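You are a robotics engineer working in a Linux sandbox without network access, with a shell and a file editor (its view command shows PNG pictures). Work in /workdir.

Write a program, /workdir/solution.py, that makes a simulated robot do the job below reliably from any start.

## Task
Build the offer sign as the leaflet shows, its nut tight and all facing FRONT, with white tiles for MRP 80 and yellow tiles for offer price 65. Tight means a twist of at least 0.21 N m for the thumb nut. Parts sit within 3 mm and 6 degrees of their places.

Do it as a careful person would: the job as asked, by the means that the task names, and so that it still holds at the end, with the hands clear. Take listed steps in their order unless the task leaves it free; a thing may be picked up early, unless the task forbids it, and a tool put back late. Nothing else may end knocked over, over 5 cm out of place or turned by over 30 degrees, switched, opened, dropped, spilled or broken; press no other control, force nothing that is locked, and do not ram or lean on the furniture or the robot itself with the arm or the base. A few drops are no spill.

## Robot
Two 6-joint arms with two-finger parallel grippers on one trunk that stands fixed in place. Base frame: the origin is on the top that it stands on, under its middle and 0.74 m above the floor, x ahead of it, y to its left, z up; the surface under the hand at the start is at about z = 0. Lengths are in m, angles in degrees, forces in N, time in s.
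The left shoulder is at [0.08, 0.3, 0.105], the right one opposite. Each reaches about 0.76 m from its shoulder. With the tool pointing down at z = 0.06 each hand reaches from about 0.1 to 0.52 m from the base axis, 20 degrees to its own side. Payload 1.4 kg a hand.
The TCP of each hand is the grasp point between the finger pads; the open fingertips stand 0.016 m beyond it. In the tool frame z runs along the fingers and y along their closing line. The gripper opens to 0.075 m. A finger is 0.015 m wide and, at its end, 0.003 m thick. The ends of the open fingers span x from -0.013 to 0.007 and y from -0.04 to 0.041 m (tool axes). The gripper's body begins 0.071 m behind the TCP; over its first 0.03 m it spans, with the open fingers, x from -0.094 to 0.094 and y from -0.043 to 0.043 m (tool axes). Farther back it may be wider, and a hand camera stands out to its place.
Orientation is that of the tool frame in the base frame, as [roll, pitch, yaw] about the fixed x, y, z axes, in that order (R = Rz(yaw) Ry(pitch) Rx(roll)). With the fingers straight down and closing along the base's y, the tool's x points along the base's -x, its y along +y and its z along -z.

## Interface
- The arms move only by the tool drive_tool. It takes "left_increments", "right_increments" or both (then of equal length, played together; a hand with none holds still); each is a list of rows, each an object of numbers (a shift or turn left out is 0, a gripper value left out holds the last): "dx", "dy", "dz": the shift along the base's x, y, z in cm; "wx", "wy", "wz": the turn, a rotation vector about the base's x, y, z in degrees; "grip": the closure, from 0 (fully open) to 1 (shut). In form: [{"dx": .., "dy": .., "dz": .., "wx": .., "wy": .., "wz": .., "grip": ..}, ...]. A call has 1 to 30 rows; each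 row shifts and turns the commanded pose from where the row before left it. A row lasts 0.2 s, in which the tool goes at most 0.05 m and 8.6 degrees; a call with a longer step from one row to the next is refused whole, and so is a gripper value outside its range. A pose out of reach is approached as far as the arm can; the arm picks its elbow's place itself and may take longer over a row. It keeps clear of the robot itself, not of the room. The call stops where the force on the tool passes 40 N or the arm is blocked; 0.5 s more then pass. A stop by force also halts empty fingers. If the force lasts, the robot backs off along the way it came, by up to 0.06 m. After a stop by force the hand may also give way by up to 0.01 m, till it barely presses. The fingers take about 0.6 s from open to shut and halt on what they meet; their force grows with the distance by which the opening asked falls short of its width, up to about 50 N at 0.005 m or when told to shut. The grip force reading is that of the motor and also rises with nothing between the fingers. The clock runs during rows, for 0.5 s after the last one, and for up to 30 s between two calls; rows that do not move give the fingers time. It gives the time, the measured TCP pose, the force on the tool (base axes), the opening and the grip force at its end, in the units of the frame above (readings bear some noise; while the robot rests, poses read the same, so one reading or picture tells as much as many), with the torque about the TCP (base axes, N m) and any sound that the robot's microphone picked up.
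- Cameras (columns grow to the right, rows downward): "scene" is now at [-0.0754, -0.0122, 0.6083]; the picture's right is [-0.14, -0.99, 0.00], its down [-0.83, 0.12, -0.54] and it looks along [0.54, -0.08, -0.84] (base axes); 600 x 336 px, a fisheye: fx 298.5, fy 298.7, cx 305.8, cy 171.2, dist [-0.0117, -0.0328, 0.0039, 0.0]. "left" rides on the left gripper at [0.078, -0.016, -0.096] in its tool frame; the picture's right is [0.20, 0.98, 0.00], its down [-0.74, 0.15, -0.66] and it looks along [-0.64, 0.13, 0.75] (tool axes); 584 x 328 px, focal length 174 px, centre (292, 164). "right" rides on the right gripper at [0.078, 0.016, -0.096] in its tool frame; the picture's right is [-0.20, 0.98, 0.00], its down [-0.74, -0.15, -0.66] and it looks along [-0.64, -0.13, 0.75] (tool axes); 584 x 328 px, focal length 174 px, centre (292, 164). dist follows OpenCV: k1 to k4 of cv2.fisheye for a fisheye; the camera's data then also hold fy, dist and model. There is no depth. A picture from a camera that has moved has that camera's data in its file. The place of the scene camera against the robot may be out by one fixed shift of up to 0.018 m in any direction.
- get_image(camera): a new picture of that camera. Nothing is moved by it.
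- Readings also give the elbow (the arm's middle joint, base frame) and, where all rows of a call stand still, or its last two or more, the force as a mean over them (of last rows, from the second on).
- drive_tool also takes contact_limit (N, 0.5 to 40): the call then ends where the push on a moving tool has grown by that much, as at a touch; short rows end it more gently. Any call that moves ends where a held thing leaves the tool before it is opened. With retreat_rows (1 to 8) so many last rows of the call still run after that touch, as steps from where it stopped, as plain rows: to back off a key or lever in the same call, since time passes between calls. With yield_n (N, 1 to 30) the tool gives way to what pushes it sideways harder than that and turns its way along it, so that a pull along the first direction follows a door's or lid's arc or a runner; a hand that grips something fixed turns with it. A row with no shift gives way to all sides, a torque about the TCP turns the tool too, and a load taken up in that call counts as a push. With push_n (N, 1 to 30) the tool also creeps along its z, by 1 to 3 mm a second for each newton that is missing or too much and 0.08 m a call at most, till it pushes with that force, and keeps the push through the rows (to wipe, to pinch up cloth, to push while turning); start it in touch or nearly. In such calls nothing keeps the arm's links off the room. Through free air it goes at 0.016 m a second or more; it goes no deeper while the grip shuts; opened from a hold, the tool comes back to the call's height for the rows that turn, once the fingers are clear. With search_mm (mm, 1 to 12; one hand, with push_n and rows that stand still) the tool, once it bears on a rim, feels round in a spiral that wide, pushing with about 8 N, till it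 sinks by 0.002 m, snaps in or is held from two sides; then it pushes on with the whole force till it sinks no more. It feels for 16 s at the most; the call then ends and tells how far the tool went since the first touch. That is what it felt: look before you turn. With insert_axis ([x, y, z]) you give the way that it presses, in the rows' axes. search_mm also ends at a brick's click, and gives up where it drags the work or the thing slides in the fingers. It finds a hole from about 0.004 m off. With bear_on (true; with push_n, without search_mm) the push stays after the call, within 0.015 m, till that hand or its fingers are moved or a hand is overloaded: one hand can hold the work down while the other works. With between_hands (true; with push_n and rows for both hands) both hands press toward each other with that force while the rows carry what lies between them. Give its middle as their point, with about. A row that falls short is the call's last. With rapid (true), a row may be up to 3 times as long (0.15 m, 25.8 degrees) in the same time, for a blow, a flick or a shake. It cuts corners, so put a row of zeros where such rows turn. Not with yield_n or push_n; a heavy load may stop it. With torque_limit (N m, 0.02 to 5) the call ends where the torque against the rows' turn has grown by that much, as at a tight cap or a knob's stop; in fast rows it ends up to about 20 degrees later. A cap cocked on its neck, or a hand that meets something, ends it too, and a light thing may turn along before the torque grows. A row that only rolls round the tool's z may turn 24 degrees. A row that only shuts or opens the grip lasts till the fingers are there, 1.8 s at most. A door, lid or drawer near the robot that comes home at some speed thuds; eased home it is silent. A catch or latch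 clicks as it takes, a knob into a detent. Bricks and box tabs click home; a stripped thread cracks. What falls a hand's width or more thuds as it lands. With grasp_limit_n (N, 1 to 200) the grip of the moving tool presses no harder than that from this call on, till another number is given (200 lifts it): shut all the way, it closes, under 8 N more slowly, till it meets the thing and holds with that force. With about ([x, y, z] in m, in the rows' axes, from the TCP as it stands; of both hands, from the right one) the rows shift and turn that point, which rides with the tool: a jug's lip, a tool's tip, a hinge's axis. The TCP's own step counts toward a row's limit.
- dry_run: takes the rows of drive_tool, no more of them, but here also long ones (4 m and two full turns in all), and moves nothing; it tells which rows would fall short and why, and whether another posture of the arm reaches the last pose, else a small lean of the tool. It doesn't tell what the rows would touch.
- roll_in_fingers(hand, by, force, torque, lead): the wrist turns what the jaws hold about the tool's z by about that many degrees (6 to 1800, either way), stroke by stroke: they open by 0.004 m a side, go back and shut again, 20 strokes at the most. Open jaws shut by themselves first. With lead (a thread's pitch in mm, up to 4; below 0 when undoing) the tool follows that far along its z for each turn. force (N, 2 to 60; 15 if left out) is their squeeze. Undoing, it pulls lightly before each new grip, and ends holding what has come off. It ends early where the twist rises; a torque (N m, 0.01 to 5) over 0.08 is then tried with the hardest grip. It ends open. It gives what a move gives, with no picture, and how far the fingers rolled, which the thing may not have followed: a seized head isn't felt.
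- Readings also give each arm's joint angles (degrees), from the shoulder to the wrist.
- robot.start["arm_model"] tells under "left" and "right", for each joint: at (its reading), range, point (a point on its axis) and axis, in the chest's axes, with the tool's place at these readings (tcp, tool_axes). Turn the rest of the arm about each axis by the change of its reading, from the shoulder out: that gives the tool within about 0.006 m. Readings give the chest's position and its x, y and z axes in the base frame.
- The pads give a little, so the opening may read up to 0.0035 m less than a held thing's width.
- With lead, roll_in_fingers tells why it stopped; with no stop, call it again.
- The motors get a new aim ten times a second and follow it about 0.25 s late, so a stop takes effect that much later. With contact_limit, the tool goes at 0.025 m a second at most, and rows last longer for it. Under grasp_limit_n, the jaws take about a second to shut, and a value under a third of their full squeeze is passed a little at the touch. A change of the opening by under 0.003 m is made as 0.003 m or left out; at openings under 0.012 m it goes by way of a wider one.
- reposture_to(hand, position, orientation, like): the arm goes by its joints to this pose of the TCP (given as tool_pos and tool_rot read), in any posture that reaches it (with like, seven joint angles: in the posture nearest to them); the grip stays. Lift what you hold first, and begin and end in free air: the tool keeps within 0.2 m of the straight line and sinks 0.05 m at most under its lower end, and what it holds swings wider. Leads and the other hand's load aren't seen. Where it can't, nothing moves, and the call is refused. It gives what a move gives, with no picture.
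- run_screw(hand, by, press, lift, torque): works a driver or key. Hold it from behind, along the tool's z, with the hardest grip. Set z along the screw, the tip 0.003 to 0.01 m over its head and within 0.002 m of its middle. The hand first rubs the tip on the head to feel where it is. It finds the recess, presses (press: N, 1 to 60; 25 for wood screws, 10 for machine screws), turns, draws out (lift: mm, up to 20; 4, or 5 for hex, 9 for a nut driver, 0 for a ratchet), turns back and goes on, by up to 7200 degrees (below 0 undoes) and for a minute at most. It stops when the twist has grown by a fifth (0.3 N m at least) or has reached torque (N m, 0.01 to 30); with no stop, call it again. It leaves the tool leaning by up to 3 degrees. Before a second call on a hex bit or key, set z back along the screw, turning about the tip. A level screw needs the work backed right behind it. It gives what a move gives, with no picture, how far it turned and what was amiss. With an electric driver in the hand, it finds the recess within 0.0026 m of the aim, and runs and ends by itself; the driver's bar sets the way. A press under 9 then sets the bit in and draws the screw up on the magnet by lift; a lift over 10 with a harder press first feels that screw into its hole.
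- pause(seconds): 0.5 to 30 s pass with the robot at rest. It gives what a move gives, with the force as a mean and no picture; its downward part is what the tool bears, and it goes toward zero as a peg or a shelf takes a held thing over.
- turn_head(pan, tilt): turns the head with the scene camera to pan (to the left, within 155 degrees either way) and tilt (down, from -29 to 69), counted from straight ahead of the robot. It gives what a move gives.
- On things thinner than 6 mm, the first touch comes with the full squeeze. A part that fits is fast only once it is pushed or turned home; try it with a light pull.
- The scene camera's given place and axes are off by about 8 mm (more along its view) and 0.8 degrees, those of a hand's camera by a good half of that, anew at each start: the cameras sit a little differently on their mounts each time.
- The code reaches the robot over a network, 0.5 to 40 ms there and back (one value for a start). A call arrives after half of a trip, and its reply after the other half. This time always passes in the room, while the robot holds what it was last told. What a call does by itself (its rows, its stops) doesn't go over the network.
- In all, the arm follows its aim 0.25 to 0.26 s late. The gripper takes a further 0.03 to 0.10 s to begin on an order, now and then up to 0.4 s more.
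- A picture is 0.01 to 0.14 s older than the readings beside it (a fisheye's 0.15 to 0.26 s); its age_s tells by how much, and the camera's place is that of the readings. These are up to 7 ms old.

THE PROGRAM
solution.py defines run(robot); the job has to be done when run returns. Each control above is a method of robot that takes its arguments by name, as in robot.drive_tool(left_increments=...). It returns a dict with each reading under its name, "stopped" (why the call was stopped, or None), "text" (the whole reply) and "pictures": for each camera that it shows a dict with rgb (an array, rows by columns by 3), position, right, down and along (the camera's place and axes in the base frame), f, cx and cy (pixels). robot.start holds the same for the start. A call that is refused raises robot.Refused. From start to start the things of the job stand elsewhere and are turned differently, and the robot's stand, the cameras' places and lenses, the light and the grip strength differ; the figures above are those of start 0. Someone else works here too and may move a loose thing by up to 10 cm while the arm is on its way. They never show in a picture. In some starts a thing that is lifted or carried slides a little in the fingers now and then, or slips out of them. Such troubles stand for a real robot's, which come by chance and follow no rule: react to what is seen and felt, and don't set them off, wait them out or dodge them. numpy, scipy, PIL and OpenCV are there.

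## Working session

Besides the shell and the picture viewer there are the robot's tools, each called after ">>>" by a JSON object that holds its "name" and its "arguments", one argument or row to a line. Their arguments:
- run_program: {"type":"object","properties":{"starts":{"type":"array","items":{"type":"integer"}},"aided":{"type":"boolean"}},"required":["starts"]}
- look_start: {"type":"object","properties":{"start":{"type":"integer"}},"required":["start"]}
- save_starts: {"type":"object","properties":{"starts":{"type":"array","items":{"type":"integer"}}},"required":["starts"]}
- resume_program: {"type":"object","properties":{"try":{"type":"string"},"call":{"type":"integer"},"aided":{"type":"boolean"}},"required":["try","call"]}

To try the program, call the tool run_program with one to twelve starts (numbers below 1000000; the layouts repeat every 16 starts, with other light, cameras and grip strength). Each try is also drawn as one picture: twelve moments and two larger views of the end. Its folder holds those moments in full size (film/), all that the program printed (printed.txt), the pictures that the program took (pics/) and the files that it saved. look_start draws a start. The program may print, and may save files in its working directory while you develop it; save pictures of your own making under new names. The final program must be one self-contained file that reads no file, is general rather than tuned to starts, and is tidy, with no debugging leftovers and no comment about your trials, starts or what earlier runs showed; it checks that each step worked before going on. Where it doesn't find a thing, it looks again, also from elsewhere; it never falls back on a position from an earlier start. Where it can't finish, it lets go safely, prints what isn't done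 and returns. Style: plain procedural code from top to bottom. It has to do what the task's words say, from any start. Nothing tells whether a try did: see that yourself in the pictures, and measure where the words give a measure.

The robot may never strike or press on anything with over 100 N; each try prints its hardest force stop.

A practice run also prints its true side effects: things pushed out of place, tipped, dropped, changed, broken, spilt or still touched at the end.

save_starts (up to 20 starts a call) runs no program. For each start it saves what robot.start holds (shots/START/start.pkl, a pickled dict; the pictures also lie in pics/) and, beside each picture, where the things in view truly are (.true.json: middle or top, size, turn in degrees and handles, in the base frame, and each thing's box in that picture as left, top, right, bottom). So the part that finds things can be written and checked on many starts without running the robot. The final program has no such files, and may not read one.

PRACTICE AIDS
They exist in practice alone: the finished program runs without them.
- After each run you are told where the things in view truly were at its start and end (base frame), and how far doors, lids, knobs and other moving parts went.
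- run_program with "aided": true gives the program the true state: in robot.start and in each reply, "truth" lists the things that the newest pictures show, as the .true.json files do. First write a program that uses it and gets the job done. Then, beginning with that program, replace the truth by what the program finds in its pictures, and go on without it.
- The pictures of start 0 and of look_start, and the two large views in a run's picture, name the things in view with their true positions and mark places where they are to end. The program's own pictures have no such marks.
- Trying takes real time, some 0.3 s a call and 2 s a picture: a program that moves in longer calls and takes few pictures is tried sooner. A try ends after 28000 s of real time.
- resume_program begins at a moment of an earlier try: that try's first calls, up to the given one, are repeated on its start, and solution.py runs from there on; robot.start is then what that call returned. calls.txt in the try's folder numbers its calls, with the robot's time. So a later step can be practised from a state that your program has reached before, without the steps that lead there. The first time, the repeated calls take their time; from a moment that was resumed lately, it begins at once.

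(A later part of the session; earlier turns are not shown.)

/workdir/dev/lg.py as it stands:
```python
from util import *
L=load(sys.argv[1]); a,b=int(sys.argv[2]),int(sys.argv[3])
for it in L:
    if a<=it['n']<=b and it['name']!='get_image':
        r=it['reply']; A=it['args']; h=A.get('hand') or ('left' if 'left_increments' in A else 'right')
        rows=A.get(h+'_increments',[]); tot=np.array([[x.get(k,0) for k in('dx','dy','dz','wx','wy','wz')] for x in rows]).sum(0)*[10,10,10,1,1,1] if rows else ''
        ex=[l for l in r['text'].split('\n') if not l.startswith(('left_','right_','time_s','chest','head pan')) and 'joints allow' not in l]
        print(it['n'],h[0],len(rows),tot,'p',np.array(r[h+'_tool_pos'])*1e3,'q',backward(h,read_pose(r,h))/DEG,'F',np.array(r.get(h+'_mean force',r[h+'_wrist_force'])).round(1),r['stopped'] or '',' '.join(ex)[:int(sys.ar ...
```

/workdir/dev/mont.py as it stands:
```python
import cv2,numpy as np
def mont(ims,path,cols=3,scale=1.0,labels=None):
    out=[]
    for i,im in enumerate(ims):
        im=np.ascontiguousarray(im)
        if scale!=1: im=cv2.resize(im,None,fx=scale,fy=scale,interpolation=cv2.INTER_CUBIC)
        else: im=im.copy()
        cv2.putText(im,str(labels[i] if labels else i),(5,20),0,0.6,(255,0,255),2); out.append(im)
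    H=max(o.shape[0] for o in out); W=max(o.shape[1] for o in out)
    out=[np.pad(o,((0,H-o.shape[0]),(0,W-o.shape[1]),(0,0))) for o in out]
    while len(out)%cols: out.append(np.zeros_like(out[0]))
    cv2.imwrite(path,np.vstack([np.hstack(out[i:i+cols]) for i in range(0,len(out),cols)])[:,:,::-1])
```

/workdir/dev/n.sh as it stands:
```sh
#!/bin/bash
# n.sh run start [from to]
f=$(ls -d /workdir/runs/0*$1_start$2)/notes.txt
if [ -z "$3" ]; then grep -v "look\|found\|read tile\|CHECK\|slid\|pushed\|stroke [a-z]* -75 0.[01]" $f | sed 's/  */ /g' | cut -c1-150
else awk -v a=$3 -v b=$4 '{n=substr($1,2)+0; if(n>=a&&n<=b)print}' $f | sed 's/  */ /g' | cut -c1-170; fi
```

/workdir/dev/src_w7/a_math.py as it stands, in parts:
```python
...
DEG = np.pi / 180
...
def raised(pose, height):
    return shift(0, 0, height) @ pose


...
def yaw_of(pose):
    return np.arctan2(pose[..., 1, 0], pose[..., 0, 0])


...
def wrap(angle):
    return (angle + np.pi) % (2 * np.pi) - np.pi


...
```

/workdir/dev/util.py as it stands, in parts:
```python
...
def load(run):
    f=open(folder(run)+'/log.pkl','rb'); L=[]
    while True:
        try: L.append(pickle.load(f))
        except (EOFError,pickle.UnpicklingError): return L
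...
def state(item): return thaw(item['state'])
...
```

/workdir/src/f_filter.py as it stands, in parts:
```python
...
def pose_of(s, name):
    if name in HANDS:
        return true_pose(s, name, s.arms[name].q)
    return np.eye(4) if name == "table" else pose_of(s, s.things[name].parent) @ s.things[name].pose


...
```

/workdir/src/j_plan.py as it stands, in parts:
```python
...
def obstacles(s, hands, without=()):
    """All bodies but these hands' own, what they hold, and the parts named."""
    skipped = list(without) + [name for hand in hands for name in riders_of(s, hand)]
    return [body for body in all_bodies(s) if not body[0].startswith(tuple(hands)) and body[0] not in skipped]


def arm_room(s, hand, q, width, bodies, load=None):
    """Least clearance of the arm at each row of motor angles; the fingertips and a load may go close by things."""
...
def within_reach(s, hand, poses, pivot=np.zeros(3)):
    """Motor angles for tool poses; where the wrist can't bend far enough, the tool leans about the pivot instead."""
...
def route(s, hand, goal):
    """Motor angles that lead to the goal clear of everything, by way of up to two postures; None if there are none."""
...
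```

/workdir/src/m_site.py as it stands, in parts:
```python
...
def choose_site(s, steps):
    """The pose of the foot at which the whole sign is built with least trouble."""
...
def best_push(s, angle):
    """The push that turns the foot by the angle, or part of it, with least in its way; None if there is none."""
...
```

```bash
cd /workdir/dev; cat > t4.py <<'E'
from util import *
L=load('28/28')
it=[i for i in L if i['state'] and i['n']<=25][-1]; s=state(it)
s.site=choose_site.__globals__['shift'](0,0,0) if s.site is None else s.site
foot=pose_of(s,'foot'); print(it['n'],foot[:2,3],yaw_of(foot)/DEG,s.site[:2,3],yaw_of(s.site)/DEG)
push,bl=best_push(s,wrap(yaw_of(s.site)-yaw_of(foot)))
h=push.hand; q=within_reach(s,h,raised(foot@push.hold,push.hover)); print(h,q/DEG,s.arms[h].q/DEG,s.arms[h].width)
for w in (0.075,0.004):
    s.arms[h].width=w
    print(w,arm_room(s,h,q,w,obstacles(s,[h])),route(s,h,q) is not None)
E
python t4.py; ./n.sh 28 30 | tail -12;  ./n.sh 28 26 | grep -v "lower\|stroke" | tail -95 | cut -c1-110
```

```text
25 [0.21 0.08] 141.71127814008258 [ 0.19 -0.09] -120.46588503423185
left [-37.04  -4.78 121.8   62.03   3.44 -13.23] [29.61 -9.96 79.51 65.05 -0.29  0.01] 0.0751
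0.075 -0.00034690993507094023 False
0.004 0.008320015249583288 True
#176 235s lifted left F=[-0.8 0. -5. ] T=[-0.02, -0.06, 0.05] w=24.9
#183 240s set down column err [-3.7 -0.5 0. 0. ]
#185 245s SETBACK there is no spot to set the rail aside
#187 249s site 0 [ 265.9 -107.8 0. -0. 0. -70. ] 0.163 4.69 []
#187 250s site 122 [191.1 -85.5 0. 0. 0. -70. ] 1.16 3.33 ['rail']
#187 254s SETBACK there is no spot to set the rail aside
#189 260s site 0 [ 265.9 -107.7 0. -0. 0. -70. ] 0.163 4.69 []
#189 262s site 97 [232.3 -70.4 0. 0. 0. -70. ] 0.732 3.21 []
#189 265s SLIDE right [ 0. 0. 82. 0. 0. 120.] [232.3 -70.4 0. -0. 0. -70. ]
#208 280s foot foot err [-3.5 -0.7 0. 0.5] [ 2.3 2.6 -0. 0. 0. 1.6]
#210 284s site 0 [235.5 -71.6 0. -0. 0. -68.5] 0.248 2.9 []
#210 288s SETBACK there is no spot to set the rail aside
#1302 1247s lined header [ 1.4 0.3 1.1 1.6 -0.1 0. ] err [-0.6 -3.2 0.3 0.1]
#1313 1254s dip right [ 1.1 0.9 -0.7 1.4 0.1 -0.2] F=[-3.3 -3. 0.1] T=[0.07, 0.2, 0.0] w=7.4
#1314 1255s NOT IN header [-0.44 -1.7 ]
#1327 1265s lined header [ 0.6 -1.7 -0.2 -0.8 0.1 0.3] err [-1.9 -6.2 -0.1 0.4]
#1338 1272s lined header [ 0.6 -0.4 -0.4 -0.4 0.1 -0.1] err [-1.6 -5.8 -0.2 0.9]
#1344 1277s lined header [ 0.3 -0.5 0.5 -0.2 0.1 0. ] err [-1.9 -5.9 -0.4 1.1]
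#1356 1284s lined header [ 0.6 -0.3 0.2 -0.3 0.1 0. ] err [-1.5 -6.7 -0.6 1.1]
#1367 1292s dip right [ 2.4 0. -1.3 -0.9 0.1 -0.2] F=[-3.2 -3.5 -0.5] T=[0.06, 0.16, -0.02] w=7.4
#1368 1293s NOT IN header [-1.1 -0.95]
#1386 1306s lined header [ 0.1 -1.2 -0.9 -0.9 0.8 0.4] err [-2.3 -7.5 -0.7 1.4]
#1398 1313s lined header [ 1.7 -1.1 0.2 -0.3 0.1 -0.2] err [-1.7 -7.7 -0.7 0.9]
#1410 1320s lined header [ 0.4 -0.1 0.5 0. 0.3 -0.1] err [-1.7 -7.4 -0.4 1. ]
#1411 1321s dip right [ 2.7 0.1 -1.2 -0.6 0.1 -0.3] F=[-2.8 -2.2 -0. ] T=[-0.02, 0.1, -0.03] w=7.4
#1412 1322s NOT IN header [-1.52 -1.16]
#1413 1323s SETBACK the header doesn't go in
#1432 1341s lined header [-0.6 -0.2 -0.2 0.1 0.4 -0.3] err [-5.7 -7.3 -1.1 0.8]
#1443 1347s lined header [ 0.3 -0.4 0.3 -0.2 0.4 -0.1] err [-5.9 -7.7 -0.5 -0. ]
#1444 1348s dip right [ 1. 0.7 -1.4 -0.7 0.5 -0.1] F=[-5. -3.1 -1.2] T=[-0.07, -0.38, -0.15] w=7.4
#1445 1349s NOT IN header [-0.5 -2.4]
#1458 1359s lined header [-0.2 0.5 0.6 0. 0.5 -0.1] err [-5.2 -7.7 -0.3 -0. ]
#1470 1365s lined header [-0.2 -0.2 0.2 -0.1 0.4 -0.1] err [-5.3 -7.3 -0.7 -0. ]
#1471 1366s dip right [ 1.8 0.6 -1.8 -1. 0.3 -0.2] F=[-2.6 -3.4 -0.5] T=[0.07, 0.11, -0.05] w=7.4
#1472 1366s NOT IN header [-1.07 -2.73]
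#1486 1375s lined header [-0.3 0.1 -2.1 -0.3 0.5 -0. ] err [-5.4 -8. 1. 0.1]
#1490 1378s lined header [-0.6 -0.1 -1.1 0.3 0.7 -0.1] err [-5.7 -7.1 0. -0. ]
#1502 1385s lined header [-0.6 -0.2 -1.4 0.2 0.8 -0. ] err [-5.8 -8.2 -0.2 0. ]
#1514 1393s lined header [-0.5 0.2 -0.5 0.3 0.6 0.1] err [-5.5 -7.8 -0.3 -0.9]
#1525 1400s dip right [ 1.5 0.5 -1.3 -0.2 0.3 -0.1] F=[-3.5 -3. -0.1] T=[0.02, 0.13, -0.05] w=7.4
#1526 1400s NOT IN header [-0.96 -3.25]
#1535 1409s lined header [ 0.3 -0.1 -0.1 -0.3 0.3 -0.1] err [-1.8 -9.4 -1.9 -1.1]
#1537 1411s lined header [ 0.5 0. -0.1 -0.2 0.3 -0.2] err [-1.6 -9.3 -2. -1.1]
#1540 1413s lined header [ 0.8 0.1 0.7 0.1 0.3 -0.1] err [-0.3 -8.3 -2.2 -1. ]
#1543 1415s lined header [0.7 0.2 0.6 0. 0.4 0. ] err [-0.5 -8.2 -2.3 -0.9]
#1554 1422s dip right [ 1.9 0.7 -2.3 -0.7 0.5 -0.2] F=[-2.8 -1.7 -1.2] T=[-0.07, -0.08, 0.04] w=7.4
#1555 1423s NOT IN header [-1.33 -3.92]
#1569 1432s lined header [ 0.2 -0.4 0.2 -0.5 0.2 0.1] err [ 0. -9.7 -1.7 -0.8]
#1571 1433s lined header [ 0.4 -0.3 0.3 -0.5 0.1 0.2] err [ 0.2 -9.6 -1.6 -0.7]
#1576 1437s lined header [-0.1 0.7 -0.6 -0.4 0.3 0. ] err [-0. -8.6 -1.4 -0.9]
#1579 1439s lined header [-0.1 0.6 1. 0.1 0.2 0.1] err [ 0.9 -8.7 -1.9 -0.9]
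#1582 1441s dip right [ 0.8 0.1 -2.4 -0.8 0.3 -0. ] F=[-2.6 -2. -2.2] T=[-0.04, -0.04, 0.03] w=7.4
#1584 1444s NOT IN header [-3.73 -0.75]
#1593 1450s lined header [-1. 0. -0.3 -0.5 0.7 0.1] err [ 0.9 -9.1 -2.2 -0.9]
#1605 1457s lined header [ 0.2 -0. 0.5 -0.4 0.4 -0.1] err [ 0.1 -9.4 -2.4 -0. ]
#1606 1458s dip right [ 2.6 0.4 -2.2 -1.4 0.2 -0.2] F=[-1.8 -2.4 -1.4] T=[-0.05, 0.02, 0.01] w=7.4
#1607 1459s NOT IN header [-1.66 -3.16]
#1608 1460s SETBACK the header doesn't go in
#1635 1490s lined header [-4.3 1.9 1.1 0.7 -1.9 -0.1] err [ 2.3 -5.5 0. 0.8]
#1647 1498s lined header [ 0.5 -0.7 0.1 1.2 -0.2 -0.1] err [ 0.3 -4. -0.8 0.9]
#1650 1500s lined header [ 0.3 -0.7 -0.6 0.9 -0.3 -0.1] err [ 0.1 -5. -0.5 1. ]
#1654 1503s lined header [-0.5 -0. -0.4 0.9 -0.3 0.1] err [ 0.4 -5.2 -0.3 0.1]
#1660 1507s dip right [-0.3 0.3 -0.8 0.8 -0.3 0. ] F=[-1.8 -2. 2.3] T=[0.08, 0.51, -0.04] w=7.4
#1661 1508s NOT IN header [-1.69 -0.22]
#1671 1515s lined header [-0.2 -0.6 -0.1 -0.7 0. -0. ] err [-1.4 -7. -1. 1. ]
#1675 1518s lined header [-0.2 -0.6 0. -0.7 0. -0. ] err [-1.4 -7. -0.8 1. ]
#1681 1522s lined header [-0.2 -0.7 1.1 -0.5 -0. -0. ] err [-0.4 -6.1 -0.8 1. ]
#1687 1526s lined header [ 0.1 -0. 0.4 -0.8 0. -0.1] err [-0.9 -7.5 -0.5 0.9]
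#1688 1527s dip right [ 1.8 0.1 -1.2 -1.5 -0.1 -0.2] F=[-3. -2. 1.3] T=[-0.01, 0.18, -0.04] w=7.4
#1689 1528s NOT IN header [-2.01 -1.08]
#1695 1533s lined header [ 0.5 -0.4 0.3 -0.7 0. -0.1] err [-0.6 -6.9 -0.5 0.9]
#1698 1536s lined header [ 0.2 -0.3 0.3 -0.6 0.2 -0.1] err [-0.9 -6.8 -0.6 0.9]
#1699 1537s dip right [ 1.3 -0.9 -2.1 -1.5 0.2 -0.2] F=[-2.3 -2.6 0.9] T=[0.13, 0.3, -0.12] w=7.4
#1701 1540s NOT IN header [-3.57 -0.59]
#1711 1550s lined header [-0.7 0.1 -0. -0.6 0.4 -0.1] err [-2.7 -6.2 -0.9 -0.1]
#1722 1557s lined header [-0.4 -0.3 0. -0.6 0.4 -0.1] err [-3.4 -6.6 -0.8 0.9]
#1723 1558s dip right [ 0.9 -1.5 -2.3 -1.7 0.4 -0.4] F=[-3.1 -2.2 0.7] T=[0.08, 0.34, -0.13] w=7.4
#1724 1559s NOT IN header [-1.45 -2.99]
#1738 1568s lined header [-0.8 0.2 -0.3 -0.4 0.6 -0. ] err [-3.8 -6. -0.2 -0. ]
#1748 1575s lined header [ 0.4 -0.2 0.2 -0.6 0.3 -0. ] err [-3.7 -6.7 -0.7 -0. ]
#1749 1577s dip right [ 2.8 -0.5 -1. -1.3 -0. -0.3] F=[-1.4 -1.9 0.9] T=[0.02, 0.13, -0.01] w=7.4
#1750 1578s NOT IN header [-1.18 -1. ]
#1763 1588s lined header [ 0.3 -0.1 0.3 -0.6 -0. -0.1] err [-2.7 -6.6 -0.6 -0.1]
#1765 1589s lined header [ 0.3 -0.1 0.3 -0.6 0. -0.1] err [-2.8 -6.6 -0.6 -0.1]
#1766 1591s dip right [ 1.2 -0.1 -1.1 -1.1 0. -0.2] F=[-1.5 -3.5 0.9] T=[0.1, 0.28, -0.02] w=7.4
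#1767 1592s NOT IN header [-0.88 -1.1 ]
#1768 1593s SETBACK the header doesn't go in
#1790 1621s lined header [-0. 0. 0.1 -0.9 0.3 -0.2] err [ 4. -7.4 1.2 0.8]
#1797 1629s lined header [-4.7 -0.2 -1.2 -1. -0.7 -0.5] err [-0.6 -6.5 -0.2 0.4]
#1809 1638s lined header [-1.1 -0.1 -1.2 -0.7 0.2 -0.2] err [-2.1 -5.3 -0.1 -0.2]
#1813 1641s lined header [-0.3 -0.1 -0. -0.7 -0. -0. ] err [-1.4 -5.4 0.1 0. ]
#1814 1643s dip right [ 0.5 -0.1 -1.1 -1.2 -0. -0.1] F=[-2.1 -3.5 1.3] T=[0.15, 0.4, -0.12] w=7.4
#1815 1644s NOT IN header [-0.71 -1.51]
#1822 1650s lined header [ 0.1 -0.3 -0. -0.6 0.2 -0. ] err [-3. -4.8 0.1 0. ]
#1824 1652s lined header [ 0. -0.3 -0.1 -0.6 0.2 0. ] err [-3.1 -4.7 0.1 0. ]
#1825 1654s dip right [ 0.3 -0.4 -1.3 -1.1 0.3 -0.1] F=[-2.2 -2.5 1. ] T=[0.09, 0.42, -0.05] w=7.4
#1826 1654s NOT IN header [-0.88 -2.02]
#1836 1662s lined header [-0.2 -0.4 -0.3 -0.4 0.2 -0. ] err [-3.3 -4.7 -0.2 1. ]
#1838 1664s lined header [-0.2 -0.4 -0.3 -0.4 0.2 -0. ] err [-3.4 -4.7 -0.2 1. ]
#1839 1666s dip right [ 0.2 -0.5 -1.7 -1. 0.3 -0.1] F=[-3.3 -2.8 0.5] T=[0.06, 0.43, -0.05] w=7.4
#1840 1667s NOT IN header [-1.02 -2.61]
#1861 1686s lined header [-3.4 0.7 -0.1 0.5 0.4 -1.2] err [-3.3 -3.9 1. -1.1]
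#1873 1695s lined header [ 0.6 -0.6 0.3 -1.4 0. -0.3] err [-2.6 -6.1 0.4 -1.3]
#1885 1702s lined header [ 0.6 -0.8 2.2 -0.9 -0.1 -0.3] err [-2.7 -5.3 0.3 -1.3]
#1897 1711s lined header [ 0.5 -0.6 -0.5 -1.6 0.1 -0.4] err [-2.8 -6.1 0.6 -1.3]
#1908 1719s dip right [ 1.4 -1.1 -2.2 -2.3 0. -0.4] F=[-1.6 -2.6 0.4] T=[-0.01, 0.11, -0.16] w=7.4
#1916 1728s placed header [ 0.1 -0.1 -0.7 0.8 0.2 -0.5] err [-2.8 -3.4 -0. -0.5]
```

```bash
cd /workdir/dev; ./n.sh 28 26 | grep -n "SETBACK\|PICK\|placed\|nut nut" | cut -c1-130; cat ../src/g_fit.py
```

```text
6:#42 106s PICK column right 0.999 [ 0. 0. 58. 0. 0. -67.5]
9:#61 124s PICK column right 1 [ 0. 0. 45. 11. 26.5 -44.1]
20:#106 169s placed column [ 0.2 -0. 0.8 0.1 0.2 0. ] err [-2.2 -2.9 0.8 0. ]
21:#110 175s PICK rail right 1 [ 0. 0. 22.5 0. -7. 0. ]
29:#143 215s placed rail [-0.3 -0.5 0.6 0.1 0.1 0. ] err [-2.2 -2.4 0.6 -0.1]
30:#146 219s PICK nut right 1 [ 0. 0. 19.5 1.4 -6.9 22.5]
36:#183 256s placed nut [-0. 0.2 0.4 0.1 -0. -0. ] err [-2.7 -2.7 0.4 -0. ]
39:#304 469s nut nut [ -0.1 0.1 120.1 0. -0.1 -0. ] [-0.3 -0.7 86.2 0. -0. -0.3] err [-2.9 -2.6 0.1 -0. ]
40:#306 472s PICK tile 2 right 1 [ 0. 0. 44. 0. -21. 0.]
50:#451 608s SETBACK the tile 2 can't be made out in the fingers
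81:#612 729s SETBACK the tile 2 doesn't go in
108:#748 826s SETBACK the tile 2 doesn't go in
140:#864 919s SETBACK the tile 2 doesn't go in
164:#949 986s placed tile 2 [-0.1 0.1 0.3 -0.2 -0.2 0. ] err [-2.3 -4. 0.6 0.2]
165:#952 990s PICK tile 0 right 1 [ 0. 0. 44. 0. -21. 0.]
173:#1009 1036s placed tile 0 [ 0. -0. 0.5 -0. 0. -0.2] err [-2.3 -3.1 0.9 -0.2]
174:#1012 1039s PICK tile 4 right 1 [ 0. 0. 53. 0. -14. 0.]
180:#1044 1062s placed tile 4 [ 0.1 -0.1 -0. 0.7 0.2 -0.1] err [-3.1 -2.7 0.6 -0. ]
181:#1047 1066s PICK tile 3 right 1 [ 0. 0. 53. 0. -14. 0.]
187:#1086 1096s placed tile 3 [ 0.2 -0.1 -0.3 0.7 0.4 -0.1] err [-2.8 -3.3 0.4 -0.1]
188:#1089 1099s PICK header right 0.818 [-50. 0. 95. 0. -42. 0.]
227:#1413 1323s SETBACK the header doesn't go in
259:#1608 1460s SETBACK the header doesn't go in
289:#1768 1593s SETBACK the header doesn't go in
311:#1916 1728s placed header [ 0.1 -0.1 -0.7 0.8 0.2 -0.5] err [-2.8 -3.4 -0. -0.5]
from f_filter import *
# ---------------------------------------------------------------- fitting the parts to a picture

PIXEL_NOISE = 0.9
FIT_SLACK = spread_of(0.12, 0.12, 0.12, 0.06, 0.06, 0.06)  # what a close picture can't tell, however many edges it has


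def prepare(s, camera, picture):
    """A picture with its lens data and material maps."""
    rgb = picture["rgb"].astype(np.float32)
    pic = SimpleNamespace(camera=camera + " camera", rgb=rgb, size=np.array(rgb.shape[1::-1]), slopes={},
                          focal=np.array([picture["f"], picture.get("fy", picture["f"])]),
                          centre=np.array([picture["cx"], picture["cy"]]) - 0.5,
                          dist=np.r_[picture["dist"][::-1], 1] if picture.get("model") == "fisheye" else None)
    colour = table_colour(pic, pose_of(s, pic.camera))
    if colour is not None:
        s.table[camera] = colour
    pic.table = s.table.get(camera, np.full(3, np.percentile(rgb, 70))).astype(np.float32)
    pic.maps = material_maps(cv2.GaussianBlur(rgb, (0, 0), 0.6) / pic.table)
    return pic


def unhidden(pic, bodies, name, eye, points):
    """Which points, given in the camera's frame, lie in the picture with nothing before them."""
    keep = in_frame(pic, points)
    for other, pose, solids in bodies:
        if other != pic.camera and keep.any():
            local = inverse(pose) @ eye
            grow = -0.4 * MM if other == name else 0.8 * MM
            keep[keep] = ~hides(solids, local[:3, 3], apply(local, points[keep]), grow)
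    return keep


def visible_rows(pic, bodies, name, part, eye, view):
    """The edges of a part that show when it has the pose `view` in the camera's frame."""
    rows = facing_edges(part, inverse(view)[:3, 3])
    bodies = [body for body in bodies if body[0] != name] + [(name, eye @ view, part.solids)]
    rows = rows[unhidden(pic, bodies, name, eye, apply(view, rows[:, :3]))]
    sight = rows[:, :3] - inverse(view)[:3, 3]
    return rows[np.linalg.norm(np.cross(sight, rows[:, 3:6]), axis=1) > 0.3 * np.linalg.norm(sight, axis=1)]


def edge_image(pic, rows, view):
    """Pixels and normals of the edge samples, and how the pixels move with a twist of the part."""
    pixel = project(pic, apply(view, rows[:, :3]))
    moves = np.stack([project(pic, apply(view, rows[:, :3] + 1e-6 * axis)) - pixel for axis in np.eye(3)], -1) / 1e-6
    tangent = np.einsum("nij,nj->ni", moves, rows[:, 3:6])
    normal = tangent[:, ::-1] * [-1, 1] / np.linalg.norm(tangent, axis=1, keepdims=True)
    motion = np.concatenate([moves, np.cross(rows[:, None, :3], moves)], -1)
    left, right = rows[:, 6].astype(int), rows[:, 7].astype(int)
    return SimpleNamespace(pixel=pixel, normal=normal, motion=motion, slope=np.einsum("ni,nij->nj", normal, motion),
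                           left=left, right=right, border=(left < METAL) & (left != right) & (right != HOLE))


def material_slopes(pic, blur):
    if blur not in pic.slopes:
        maps = cv2.GaussianBlur(pic.maps[..., :METAL], (0, 0), blur)
        pic.slopes[blur] = np.stack(np.gradient(maps, axis=(1, 0)), -1) * blur * 2.5
    return pic.slopes[blur]


def rough_twist(pic, edges, cov):
    """Random search, within the covariance, for the twist that lays the outline on its material's border."""
    values, vectors = np.linalg.eigh(cov)
    root, use = vectors * np.sqrt(np.maximum(values, 0)), edges.border
    motion, random = edges.motion[use] @ root, np.random.default_rng(0)
    best, scale, reach = np.zeros(6), 1.0, np.sqrt((motion ** 2).sum() / use.sum())
    while reach * scale > 1:
        tries = best + scale * np.vstack([np.zeros(6), random.normal(size=(1500, 6))])
        pixels = np.rint(edges.pixel[use] + np.einsum("nij,kj->kni", motion, tries)).astype(int)
        columns, rows = np.moveaxis(np.clip(pixels, 0, pic.size - 1), -1, 0)
        slopes = material_slopes(pic, int(np.clip(0.6 * reach * scale + 0.5, 1, 4)))[rows, columns, edges.left[use]]
        score = -np.minimum((slopes * edges.normal[use]).sum(-1), 0.2).mean(1)
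        best, scale = tries[np.argmax(score - 0.008 * (tries ** 2).sum(1))], 0.4 * scale
    return root @ best


def distinctness(edges):
    """How much each edge sample counts: less where they crowd, and little beside a band too thin to show its colour."""
    gaps = edges.pixel[:, None] - edges.pixel
    distance, across = np.linalg.norm(gaps, axis=2), np.abs(np.einsum("nmi,ni->nm", gaps, edges.normal))
    thin = (np.abs(edges.normal @ edges.normal.T) > 0.97) & (across > 0.4) & (across < 2.5) & (distance < 6)
    return np.where(thin.any(1), 0.25, 1) / np.maximum((distance < 2).sum(1) / 2, 1)


def fit_part(pic, bodies, name, part, eye, view, cov):
    """Fits a part's edges, starting from its expected pose in the camera's frame; None if too little shows."""
    rows = visible_rows(pic, bodies, name, part, eye, view)
    edges = edge_image(pic, rows, view)
    coloured = edges.border.sum() >= 10
    if not coloured and (edges.left == METAL).sum() < 20:
        return None
    slack = np.diag(FIT_SLACK ** 2) * max(1, np.linalg.norm(view[:3, 3]) / 0.15) ** 3
    prior = np.linalg.inv(cov + slack)
    twist, widest = rough_twist(pic, edges, cov) if coloured else np.zeros(6), 3.0
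    for step in range(6):
        fitted = view @ from_twist(twist)
        if step in (0, 3):
            rows = visible_rows(pic, bodies, name, part, eye, fitted)
            if len(rows) < 10:
                return None
        edges = edge_image(pic, rows, fitted)
        spread = np.clip(np.sqrt(np.einsum("ni,ij,nj->n", edges.slope, cov, edges.slope)), 0.9, max(widest, 0.9))
        offset, trust = find_edges(pic, edges, spread)
        change = np.zeros(6)
        for _ in range(3):
            weights = trust / (1 + ((offset - edges.slope @ change) / (0.6 * spread)) ** 2) ** 2 / PIXEL_NOISE ** 2
            weight = edges.slope.T @ (edges.slope * weights[:, None])
            pull = edges.slope.T @ (weights * offset)
            change = np.linalg.solve(weight + prior, pull - prior @ twist)
        twist, widest = twist + change, 0.7 * widest
    found = (trust > 0.2) & (np.abs(offset - edges.slope @ change) < 1)
    metal = edges.left == METAL
    telling = [edges.border] * int(coloured) + [metal] * int(not coloured or name == "column" and metal.sum() >= 20)
    counted = np.array(telling) * distinctness(edges)
    measured = np.linalg.solve(weight + 1e-3 * prior, pull + 1e-3 * prior @ change)
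    return SimpleNamespace(
        view=fitted @ from_twist(change), measured=fitted @ from_twist(measured), edges=edges, found=found,
        weight=weight @ np.linalg.inv(np.eye(6) + slack @ weight),
        share=(counted @ found / np.maximum(counted.sum(1), 5)).max(), surprise=twist @ prior @ twist,
        lengthwise=np.average(found, weights=edges.slope[:, 0] ** 2 + 1e-9))


def fits_well(fit):
    return fit is not None and fit.share > 0.45 and fit.surprise < 45


def fit_into_estimate(s, pic, name, label, part, offset=np.eye(4)):
    """Fits a part that rides on `name` and, if it fits, takes it into the estimate."""
    view, slope = relative(s, name, pic.camera)
    slope = adjoint(inverse(offset)) @ slope
    fit = fit_part(pic, all_bodies(s), label, part, pose_of(s, pic.camera), view @ offset, slope @ s.cov @ slope.T)
    if fits_well(fit):
        weight = fit.weight
        if name in HANDS:
            weight = weight @ np.linalg.inv(np.eye(6) + np.diag(spread_of(0.4, 0.25, 0.6, 0.3, 0.3, 0.3) ** 2) @ weight)
        observe(s, name, pic.camera, fit.measured, weight, offset)
    return fit


def fit_fingers(s, pic, hand):
    """The open fingers in the hand's own picture tell how the camera sits on it."""
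    for side, finger in FINGERS.items():
        fit_into_estimate(s, pic, hand, f"{hand} finger {side}", finger, finger_offset(s, hand, side))


def fit_picture(s, pic, names=PARTS):
    """Takes all parts that show into the estimate; gives the fit of each, None where it doesn't show."""
    fits = {}
    for again in (False, True):
        for name in names:
            if name in s.things and not (again and (fits[name] is None or fits_well(fits[name]))):
                fits[name] = fit_into_estimate(s, pic, name, name, s.things[name].model)
    return fits
```

```bash
cd /workdir/dev; ./n.sh 28 26 304 520 | cut -c1-120; cat vw.py
```

```text
#304 469s look left foot:0.94 rail:0.85 head:1.00 nut:0.67
#304 469s nut nut [ -0.1 0.1 120.1 0. -0.1 -0. ] [-0.3 -0.7 86.2 0. -0. -0.3] err [-2.9 -2.6 0.1 -0. ]
#304 469s CHECKPOINT step3
#306 472s look scene foot:0.73 rail:0.87 rack:1.00 stan:0.82 nut:0.75
#306 472s PICK tile 2 right 1 [ 0. 0. 44. 0. -21. 0.]
#308 474s look right rack:0.86 t1:0.68 t2:0.73 t4:0.78 t5:0.64
#310 476s look right t0:0.55 t1:0.62 t2:0.50 t4:0.76 t5:0.59
#315 478s lifted right F=[-0.7 0.4 -4.1] T=[-0.03, -0.05, -0.02] w=11.0
#317 482s look right foot:0.78 rail:0.83 rack:0.96 stan:1.00 head:0.93 t0:0.83 t1:0.65 t2:0.92 t3:0.86 t4:0.60 t5:0.86
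#320 488s look right foot:0.78 rail:0.81 rack:0.96 stan:1.00 head:0.91 t0:0.80 t1:0.63 t2:0.96 t3:0.81 t4:0.65 t5:0.86
#321 489s look left foot:0.93 rail:0.96 rack:0.61 nut:0.54 colu:0.88 t0:0.29! t1:0.72 t2:0.41! t3:0.51 t4:0.36! t5:0.53
#323 494s look right foot:0.71 rail:0.81 rack:0.96 stan:1.00 head:0.90 t0:0.83 t1:0.59 t2:0.83 t3:0.79 t4:0.59 t5:0.86
#324 495s look left foot:0.69 rail:0.82 rack:0.69 stan:0.88 head:0.16! nut:0.32! colu:0.84 t1:0.44! t2:0.56
#336 503s look right foot:0.80 rail:0.98 rack:0.96 stan:1.00 head:0.88 t0:0.80 t1:0.58 t2:0.33! t3:0.89 t4:0.80 t5:0.95
#337 504s look left foot:0.71 rail:0.86 rack:0.76 stan:0.88 head:0.15! nut:0.38! colu:0.91 t1:0.52 t2:0.31! t3:0.45!
#338 505s look right foot:0.79 rail:1.00 rack:0.98 stan:1.00 head:0.88 t0:0.84 t1:0.64 t2:0.38! t3:0.92 t4:0.71 t5:0.90
#339 505s look left foot:0.70 rail:0.88 rack:0.76 stan:0.88 head:0.15! nut:0.41! colu:0.89 t1:0.52 t2:0.35! t3:0.45!
#340 506s look right foot:0.79 rail:0.98 rack:0.98 stan:1.00 head:0.89 t0:0.80 t1:0.68 t2:0.63 t3:0.89 t4:0.71 t5:0.90
#341 507s look left foot:0.71 rail:0.91 rack:0.76 stan:0.78 head:0.14! nut:0.41! colu:0.78 t1:0.59 t2:0.22! t3:0.43!
#341 507s lined tile 2 [ 3.7 -0.5 13.9 -0.8 -1.2 0.2] err [ 0.1 -3.7 13.1 0.1]
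#352 516s look right foot:0.79 rail:0.95 rack:1.00 stan:1.00 head:0.90 t0:0.85 t1:0.69 t2:0.32! t3:0.82 t4:0.60 t5:1.00
#353 517s look left foot:0.75 rail:0.89 rack:0.75 stan:0.84 head:0.16! nut:0.33! colu:0.79 t1:0.43! t2:0.45! t3:0.45
#354 518s look right foot:0.82 rail:0.97 rack:0.98 stan:1.00 head:0.93 t0:0.85 t1:0.84 t2:0.32! t3:0.87 t4:0.63 t5:1.00
#355 519s look left foot:0.73 rail:0.94 rack:0.75 stan:0.82 head:0.16! nut:0.34! colu:0.79 t1:0.39! t2:0.42! t3:0.43!
#356 520s look right foot:0.86 rail:0.97 rack:0.98 stan:1.00 head:0.92 t0:0.85 t1:0.73 t2:0.38! t3:0.85 t4:0.63 t5:1.00
#357 521s look left foot:0.75 rail:0.96 rack:0.86 stan:0.86 head:0.16! nut:0.45 colu:0.83 t1:0.25! t2:0.49 t3:0.45!
#357 521s lined tile 2 [ 1.7 -0.1 -0.2 0.2 0.2 0.9] err [-1.6 -2.5 12. -0.1]
#368 530s look right foot:0.78 rail:1.00 rack:0.98 stan:1.00 head:0.96 t0:0.81 t1:0.67 t2:0.24! t3:0.85 t4:0.67 t5:0.90
#369 531s look left foot:0.75 rail:0.96 rack:0.75 stan:0.82 head:0.14! nut:0.41! colu:0.86 t1:0.69 t2:0.42! t3:0.45!
#370 532s look right foot:0.83 rail:1.00 rack:0.98 stan:1.00 head:0.96 t0:0.81 t1:0.73 t2:0.19! t3:0.88 t4:0.55 t5:0.95
#371 533s look left foot:0.75 rail:0.96 rack:0.75 stan:0.72 head:0.16! nut:0.48 colu:0.83 t1:0.52 t2:0.42! t3:0.45!
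#372 534s look right foot:0.83 rail:1.00 rack:0.96 stan:1.00 head:0.93 t0:0.85 t1:0.73 t2:0.50 t3:0.92 t4:0.58 t5:0.95
#373 535s look left foot:0.75 rail:0.94 rack:0.82 stan:0.74 head:0.18! nut:0.37! colu:0.91 t1:0.68 t2:0.26! t3:0.45!
#373 535s lined tile 2 [ 5.6 -0.9 8.4 0.5 -2.1 -0.2] err [ 2. -4.4 20.6 -0.3]
#384 544s look right foot:0.61 rail:0.64 rack:0.98 stan:0.90 head:0.90 t0:0.81 t1:0.79 t2:0.29! t3:0.88 t4:0.67 t5:1.00
#385 545s look left foot:0.83 rail:0.96 rack:0.82 stan:0.76 head:0.16! nut:0.41! colu:0.91 t1:0.58 t2:0.09! t3:0.45!
#386 546s look right foot:0.78 rail:0.96 rack:0.98 stan:1.00 head:0.91 t0:0.85 t1:0.83 t2:0.33! t3:0.84 t4:0.64 t5:0.97
#387 547s look left foot:0.81 rail:0.95 rack:0.75 stan:0.78 head:0.16! nut:0.41! colu:0.91 t1:0.60 t2:0.22! t3:0.43!
#388 548s look right foot:0.78 rail:0.96 rack:0.96 stan:1.00 head:0.96 t0:0.81 t1:0.65 t2:0.46 t3:0.82 t4:0.64 t5:1.00
#389 548s look left foot:0.78 rail:0.95 rack:0.82 stan:0.78 head:0.14! nut:0.41! colu:0.85 t1:0.42! t2:0.10! t3:0.45!
#389 548s lined tile 2 [ 5.9 -0.4 6.1 -0.3 -0.6 -0.5] err [ 1.3 -3.8 24.3 0.4]
#399 558s CHECKPOINT e20
#400 559s dip right [ 5.9 0.5 8.6 -1.4 -0.1 -0.5] F=[-2.4 -3.7 11.2] T=[-0.04, -0.34, 0.02] w=11.0
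#401 560s look left foot:0.78 rail:0.95 rack:0.82 stan:0.76 head:0.13! nut:0.34! colu:0.85 t0:0.00! t1:0.49 t2:0.14!
#401 560s NOT IN tile 2 [8.55]
#414 571s look right foot:0.56 rail:0.78 rack:0.98 stan:0.93 head:0.78 t0:0.89 t1:0.67 t2:0.36! t3:0.80 t4:0.71 t5:1.00
#415 572s look left foot:0.75 rail:0.96 rack:0.89 stan:0.76 head:0.11! nut:0.38! colu:0.85 t1:0.58 t2:0.06! t3:0.13!
#416 573s look right foot:0.80 rail:0.92 rack:0.98 stan:1.00 head:0.91 t0:0.82 t1:0.79 t2:0.41! t3:0.89 t4:0.68 t5:1.00
#417 574s look left foot:0.75 rail:0.95 rack:0.75 stan:0.78 head:0.13! nut:0.38! colu:0.89 t1:0.58 t2:0.13! t3:0.35!
#418 575s look right foot:0.78 rail:0.92 rack:0.98 stan:1.00 head:0.91 t0:0.85 t1:0.61 t2:0.53 t3:0.92 t4:0.68 t5:1.00
#419 575s look left foot:0.74 rail:0.96 rack:0.82 stan:0.86 head:0.15! nut:0.38! colu:0.89 t1:0.50 t2:0.05! t3:0.23!
#419 575s lined tile 2 [ 7.9 -0.7 4.6 -0.4 -7.7 -0.7] err [ 4.5 -5.6 22.9 0. ]
#430 586s look right foot:0.52 rail:0.19! rack:0.98 stan:0.78 head:0.80 t0:0.85 t1:0.65 t2:0.41! t3:0.91 t4:0.55 t5:1.00
#431 587s look left foot:0.81 rail:0.95 rack:0.75 stan:0.72 head:0.13! nut:0.34! colu:0.89 t0:0.00! t1:0.41! t2:0.16!
#432 588s look right foot:0.83 rail:0.19! rack:0.98 stan:1.00 head:0.94 t0:0.78 t1:0.71 t2:0.41! t3:0.86 t4:0.52 t5:0.87
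#433 589s look left foot:0.75 rail:0.95 rack:0.75 stan:0.82 head:0.13! nut:0.37! colu:0.89 t0:0.00! t1:0.46 t2:0.11!
#434 590s look right foot:0.86 rail:0.19! rack:0.98 stan:1.00 head:0.95 t0:0.85 t1:0.71 t2:0.50 t3:0.91 t4:0.52 t5:0.94
#435 591s look left foot:0.81 rail:0.96 rack:0.75 stan:0.80 head:0.13! nut:0.36! colu:0.92 t0:0.00! t1:0.50 t2:0.28!
#435 591s lined tile 2 [ 7.4 -0. 1.8 0.2 2.9 -0.7] err [ 0.7 -3.7 19. 0.2]
#446 602s look right foot:0.77 rail:0.61 rack:0.96 stan:1.00 head:0.92 t0:0.78 t1:0.77 t2:0.33! t3:0.87 t4:0.59 t5:0.95
#447 603s look left foot:0.81 rail:0.92 rack:0.93 stan:0.80 head:0.15! nut:0.36! colu:0.89 t1:0.42! t2:0.24!
#448 605s look right foot:0.80 rail:0.95 rack:0.96 stan:1.00 head:0.93 t0:0.82 t1:0.77 t2:0.33! t3:0.86 t4:0.67 t5:0.95
#449 606s look left foot:0.78 rail:0.96 rack:0.86 stan:0.79 head:0.13! nut:0.32! colu:0.92 t1:0.51 t2:0.26!
#450 607s look right foot:0.74 rail:0.97 rack:0.98 stan:1.00 head:0.90 t0:0.82 t1:0.65 t2:0.27! t3:0.84 t4:0.62 t5:0.95
#451 608s look left foot:0.80 rail:0.96 rack:0.82 stan:0.76 head:0.15! nut:0.37! colu:0.92 t1:0.51 t2:0.32!
#451 608s SETBACK the tile 2 can't be made out in the fingers
#455 613s look right foot:0.53 rail:0.32! rack:0.96 stan:0.84 head:0.90 t0:0.85 t1:0.61 t2:0.88 t3:0.88 t4:0.64 t5:0.95
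#457 619s look right foot:0.83 rail:0.33! rack:0.96 stan:0.99 head:0.87 t0:0.84 t1:0.61 t2:0.70 t3:0.79 t4:0.62 t5:0.82
#458 620s look left foot:0.77 rail:0.84 nut:0.54 colu:0.85 t1:0.80 t2:0.50 t3:0.59 t4:0.51 t5:0.71
#470 629s look right foot:0.84 rail:0.98 rack:0.96 stan:1.00 head:0.94 t0:0.84 t1:0.71 t2:0.72 t3:0.82 t4:0.69 t5:0.95
#471 629s look left foot:0.77 rail:0.84 nut:0.58 colu:0.79 t1:0.76 t2:0.53 t3:0.59 t4:0.57 t5:0.63
#471 629s lined tile 2 [-1.1 -0.3 -1.7 0.2 -0.3 0. ] err [-3.5 -1.9 0.5 -0.2]
#473 631s look right foot:0.81 rail:0.98 rack:0.94 stan:1.00 head:0.92 t0:0.84 t1:0.69 t2:0.76 t3:0.91 t4:0.65 t5:0.81
#474 631s look left foot:0.80 rail:0.86 nut:0.54 colu:0.85 t1:0.76 t2:0.51 t3:0.49 t4:0.57 t5:0.73
#474 631s lined tile 2 [ 0.2 -0.5 -0.5 0.7 -0.8 -0.6] err [-3.3 -2.4 -0.3 0.1]
#480 636s look right foot:0.84 rail:0.98 rack:0.98 stan:1.00 head:0.94 t0:0.84 t1:0.71 t2:0.76 t3:0.82 t4:0.65 t5:0.91
#481 636s look left foot:0.81 rail:0.91 nut:0.61 colu:0.85 t1:0.76 t2:0.61 t3:0.49 t4:0.57 t5:0.68
#481 636s lined tile 2 [-0.3 -0.3 -0.8 0.6 -1. -0.3] err [-2.7 -2.1 -0.6 0.4]
#481 636s CHECKPOINT e20
#482 638s dip right [-4.1 1.5 -2.2 -0. 0.5 0. ] F=[-1.4 -3.4 7.9] T=[-0.04, -0.01, -0.09] w=11.0
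#483 638s look left foot:0.82 rail:0.85 nut:0.58 colu:0.88 t1:0.76 t2:0.55 t3:0.59 t4:0.57 t5:0.69
#484 640s lower right -11 [-2.5 1.2 -1.8 1.8 -0.6 0.5] F=[-0. 2.3 13.6] T=[-0.05, 0.21, -0.04] w=11.0
#484 640s NOT IN tile 2 [-1.81]
#489 643s look right foot:0.81 rail:1.00 rack:0.96 stan:0.98 head:0.90 t0:0.84 t1:0.61 t2:0.72 t3:0.84 t4:0.60 t5:0.86
#490 644s look left foot:0.79 rail:0.85 nut:0.58 colu:0.91 t1:0.79 t2:0.52 t3:0.69 t4:0.57 t5:0.73
#490 644s lined tile 2 [-0.5 -0.8 -1. -0.6 0.1 -0.7] err [-3.1 -2.5 0.2 0.1]
#501 651s look right foot:0.80 rail:1.00 rack:0.96 stan:1.00 head:0.91 t0:0.84 t1:0.67 t2:0.76 t3:0.89 t4:0.63 t5:0.90
#502 652s look left foot:0.84 rail:0.85 nut:0.58 colu:0.88 t1:0.76 t2:0.71 t3:0.69 t4:0.57 t5:0.75
#502 652s lined tile 2 [-0.4 -0.5 -0.9 -0.6 -0.9 -0.4] err [-2.9 -3.3 -0.7 0.3]
#513 659s look right foot:0.76 rail:1.00 rack:0.96 stan:1.00 head:0.92 t0:0.83 t1:0.72 t2:0.84 t3:0.94 t4:0.62 t5:0.86
#514 660s look left foot:0.80 rail:0.91 nut:0.58 colu:0.91 t1:0.78 t2:0.53 t3:0.56 t4:0.57 t5:0.73
#514 660s lined tile 2 [-8.4 2.5 -0.6 0.3 1.2 0.3] err [-3.2 -2.5 -0.3 0.1]
from util import *
note=lambda *a:None
ims=[]
for spec in sys.argv[1].split('+'):
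    run,ns=spec.split(':'); L={it['n']:it for it in load(run)}
    for n in map(int,ns.split(',')):
        while L[n]['name']!='get_image': n+=1
        it=L[n]; s=state(it); c,p=picture(it); pic=SimpleNamespace(rgb=p['rgb']); fits={}
        if c+' camera' in s.things and len(sys.argv)<3:
            pic=prepare(s,c,p)
            if c in HANDS and s.arms[c].width>0.03 and not held_by(s,c): fit_fingers(s,pic,c)
            fits=fit_picture(s,pic); print(n,c,fitline(fits))
        im=overlay(pic,fits,2); cv2.putText(im,f'{run} {n}',(5,25),0,.8,(255,0,255),2); ims.append(im)
if len(ims)>1:
    W=876 if len(ims)<=4 else 584; cols=2 if len(ims)<=4 else 3
    ims=[cv2.resize(im,(W,W*328//584),interpolation=cv2.INTER_AREA) for im in ims]
    ims+=[0*ims[0]]*(-len(ims)%cols); ims=[np.vstack([np.hstack(ims[k:k+cols]) for k in range(0,len(ims),cols)])]
cv2.imwrite('/workdir/v/a.png',ims[0][...,::-1])
```

```bash
cd /workdir/dev; python vw.py 28/26:323,336,337,340; python lg.py 28/26 324 335 60 | cut -c1-170; python lg.py 28/26 502 513 60 | cut -c1-170
```

```text
323 right foot:0.71 rail:0.81 rack:0.96 stan:1.00 head:0.90 t0:0.83 t1:0.59 t2:0.83 t3:0.79 t4:0.59 t5:0.86
336 right foot:0.80 rail:0.98 rack:0.96 stan:1.00 head:0.88 t0:0.80 t1:0.58 t2:0.33! t3:0.89 t4:0.80 t5:0.95
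337 left foot:0.71 rail:0.86 rack:0.76 stan:0.88 head:0.15! nut:0.38! colu:0.91 t1:0.52 t2:0.31! t3:0.45!
340 right foot:0.79 rail:0.98 rack:0.98 stan:1.00 head:0.89 t0:0.80 t1:0.68 t2:0.63 t3:0.89 t4:0.71 t5:0.90
325 r 4 [-1.48 -6.21 -7.4   1.03 -2.22 -0.19] p [ 196.3 -137.6  170. ] q [ 52.63 -15.95 106.89  81.06  17.13  68.88] F [2.8 2.6 3.6]  
326 r 3 [-1.7  -0.5  -6.99 -1.86  2.36  0.7 ] p [ 196.7 -138.4  166.6] q [ 52.52 -15.34 107.18  81.04  17.24  68.66] F [-0.7  1.   3. ]  
327 r 3 [ 0.41  0.46  8.51  1.96 -0.57  0.76] p [ 195.2 -139.2  168.6] q [ 52.19 -15.85 107.09  81.15  16.49  67.54] F [-0.4  2.9  0.7]  
328 r 3 [ 3.12  0.68 -4.13 -0.9   0.45 -1.84] p [ 196.1 -139.3  167.8] q [ 51.96 -15.56 107.05  81.18  16.5   67.79] F [-2.1 -0.4 -0.3]  
329 r 3 [-0.86  1.19 -0.23 -0.01  0.04  0.09] p [ 196.3 -138.9  167.1] q [ 51.92 -15.43 107.11  81.1   16.44  68.06] F [-1.2 -1.7 -1.4]  
330 r 3 [-0.68 -0.11  1.79  0.56 -0.35 -0.  ] p [ 196.3 -138.9  167.2] q [ 51.92 -15.42 107.08  81.15  16.45  68.17] F [-0.4 -1.5 -1.3]  
331 r 3 [-0.31  0.33  0.1   0.03 -0.01 -0.06] p [ 196.3 -138.9  167.2] q [ 51.92 -15.42 107.08  81.15  16.45  68.17] F [-0.7 -1.2 -1.6]  
332 r 3 [-0.31  0.37  0.    0.04 -0.01  0.01] p [ 196.1 -138.6  167.2] q [ 52.01 -15.4  107.06  81.15  16.45  68.16] F [-1.2 -2.4 -2.4]  
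333 r 3 [-0.73 -0.28 -0.02 -0.33  0.08  1.25] p [ 195.9 -138.6  167.3] q [ 52.05 -15.43 107.06  81.16  16.44  68.1 ] F [-0.3 -0.6 -0.9]  
334 r 3 [-0.16  0.78  0.11  0.27 -0.06 -0.68] p [ 195.7 -138.2  167.2] q [ 52.16 -15.39 107.06  81.13  16.45  68.11] F [-0.4 -1.3 -1.2]  
335 r 3 [-0.66 -0.03 -0.11 -0.27  0.06  1.03] p [ 195.6 -138.1  167.2] q [ 52.2  -15.38 107.05  81.14  16.45  68.15] F [-0.2 -1.5 -1.6]  
503 r 3 [-4.26 11.01  2.01  2.09  2.35  1.74] p [ 189.7 -134.1  166.3] q [ 50.34 -15.09 107.01  81.26  11.71  67.42] F [-0.1 -1.4 -1.3]  
504 r 3 [ 3.82 -9.89 -1.72 -1.87 -2.45 -2.01] p [ 194.6 -137.2  166.1] q [ 50.35 -15.22 107.14  81.01  13.68  67.8 ] F [2.2 0.1 1. ]  
505 r 3 [-5.34  5.29  0.22  2.47  2.43 -0.57] p [ 190.4 -134.4  166.9] q [ 49.97 -15.3  107.04  81.25  11.56  68.09] F [1.8 2.8 2.2]  
506 r 3 [ 6.25 -4.93 -4.02 -3.25 -1.47  0.64] p [ 194.1 -136.8  166. ] q [ 50.2  -15.16 107.12  81.09  13.31  68.08] F [-0.3 -0.4  1.3]  
507 r 3 [-0.01 -0.44  3.72  0.92 -1.22 -0.56] p [ 194.9 -137.5  166.2] q [ 50.24 -15.21 107.1   81.1   13.72  68.1 ] F [1.5 1.8 1.5]  
508 r 3 [-3.88 11.14 -2.11  0.75  3.57  2.57] p [ 190.3 -133.9  162.6] q [ 50.46 -14.07 107.07  81.29  11.94  67.18] F [-1.7 -2.7 -2.4]  
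509 r 3 [  2.76 -11.1    2.37  -0.85  -3.51  -2.33] p [ 194.6 -137.   166. ] q [ 50.39 -15.18 107.13  81.04  13.71  68.05] F [2.6 0.7 0.3]  
510 r 3 [-5.56  4.92  0.43  2.31  2.5   0.36] p [ 189.8 -134.4  168. ] q [ 50.08 -15.61 107.02  81.28  11.55  68.14] F [1.8 2.9 2.1]  
511 r 3 [ 7.36 -3.87 -7.22 -3.93 -0.97 -0.01] p [ 194.5 -136.2  163.5] q [ 50.47 -14.35 107.06  81.21  13.65  68.36] F [-0.7 -0.5  1. ]  
512 r 3 [-5.06  6.91 12.53  4.32  0.57  1.42] p [ 189.  -134.   166.5] q [ 50.14 -15.19 107.05  81.27  11.26  67.33] F [-0.8  0.8 -2.4]  
```

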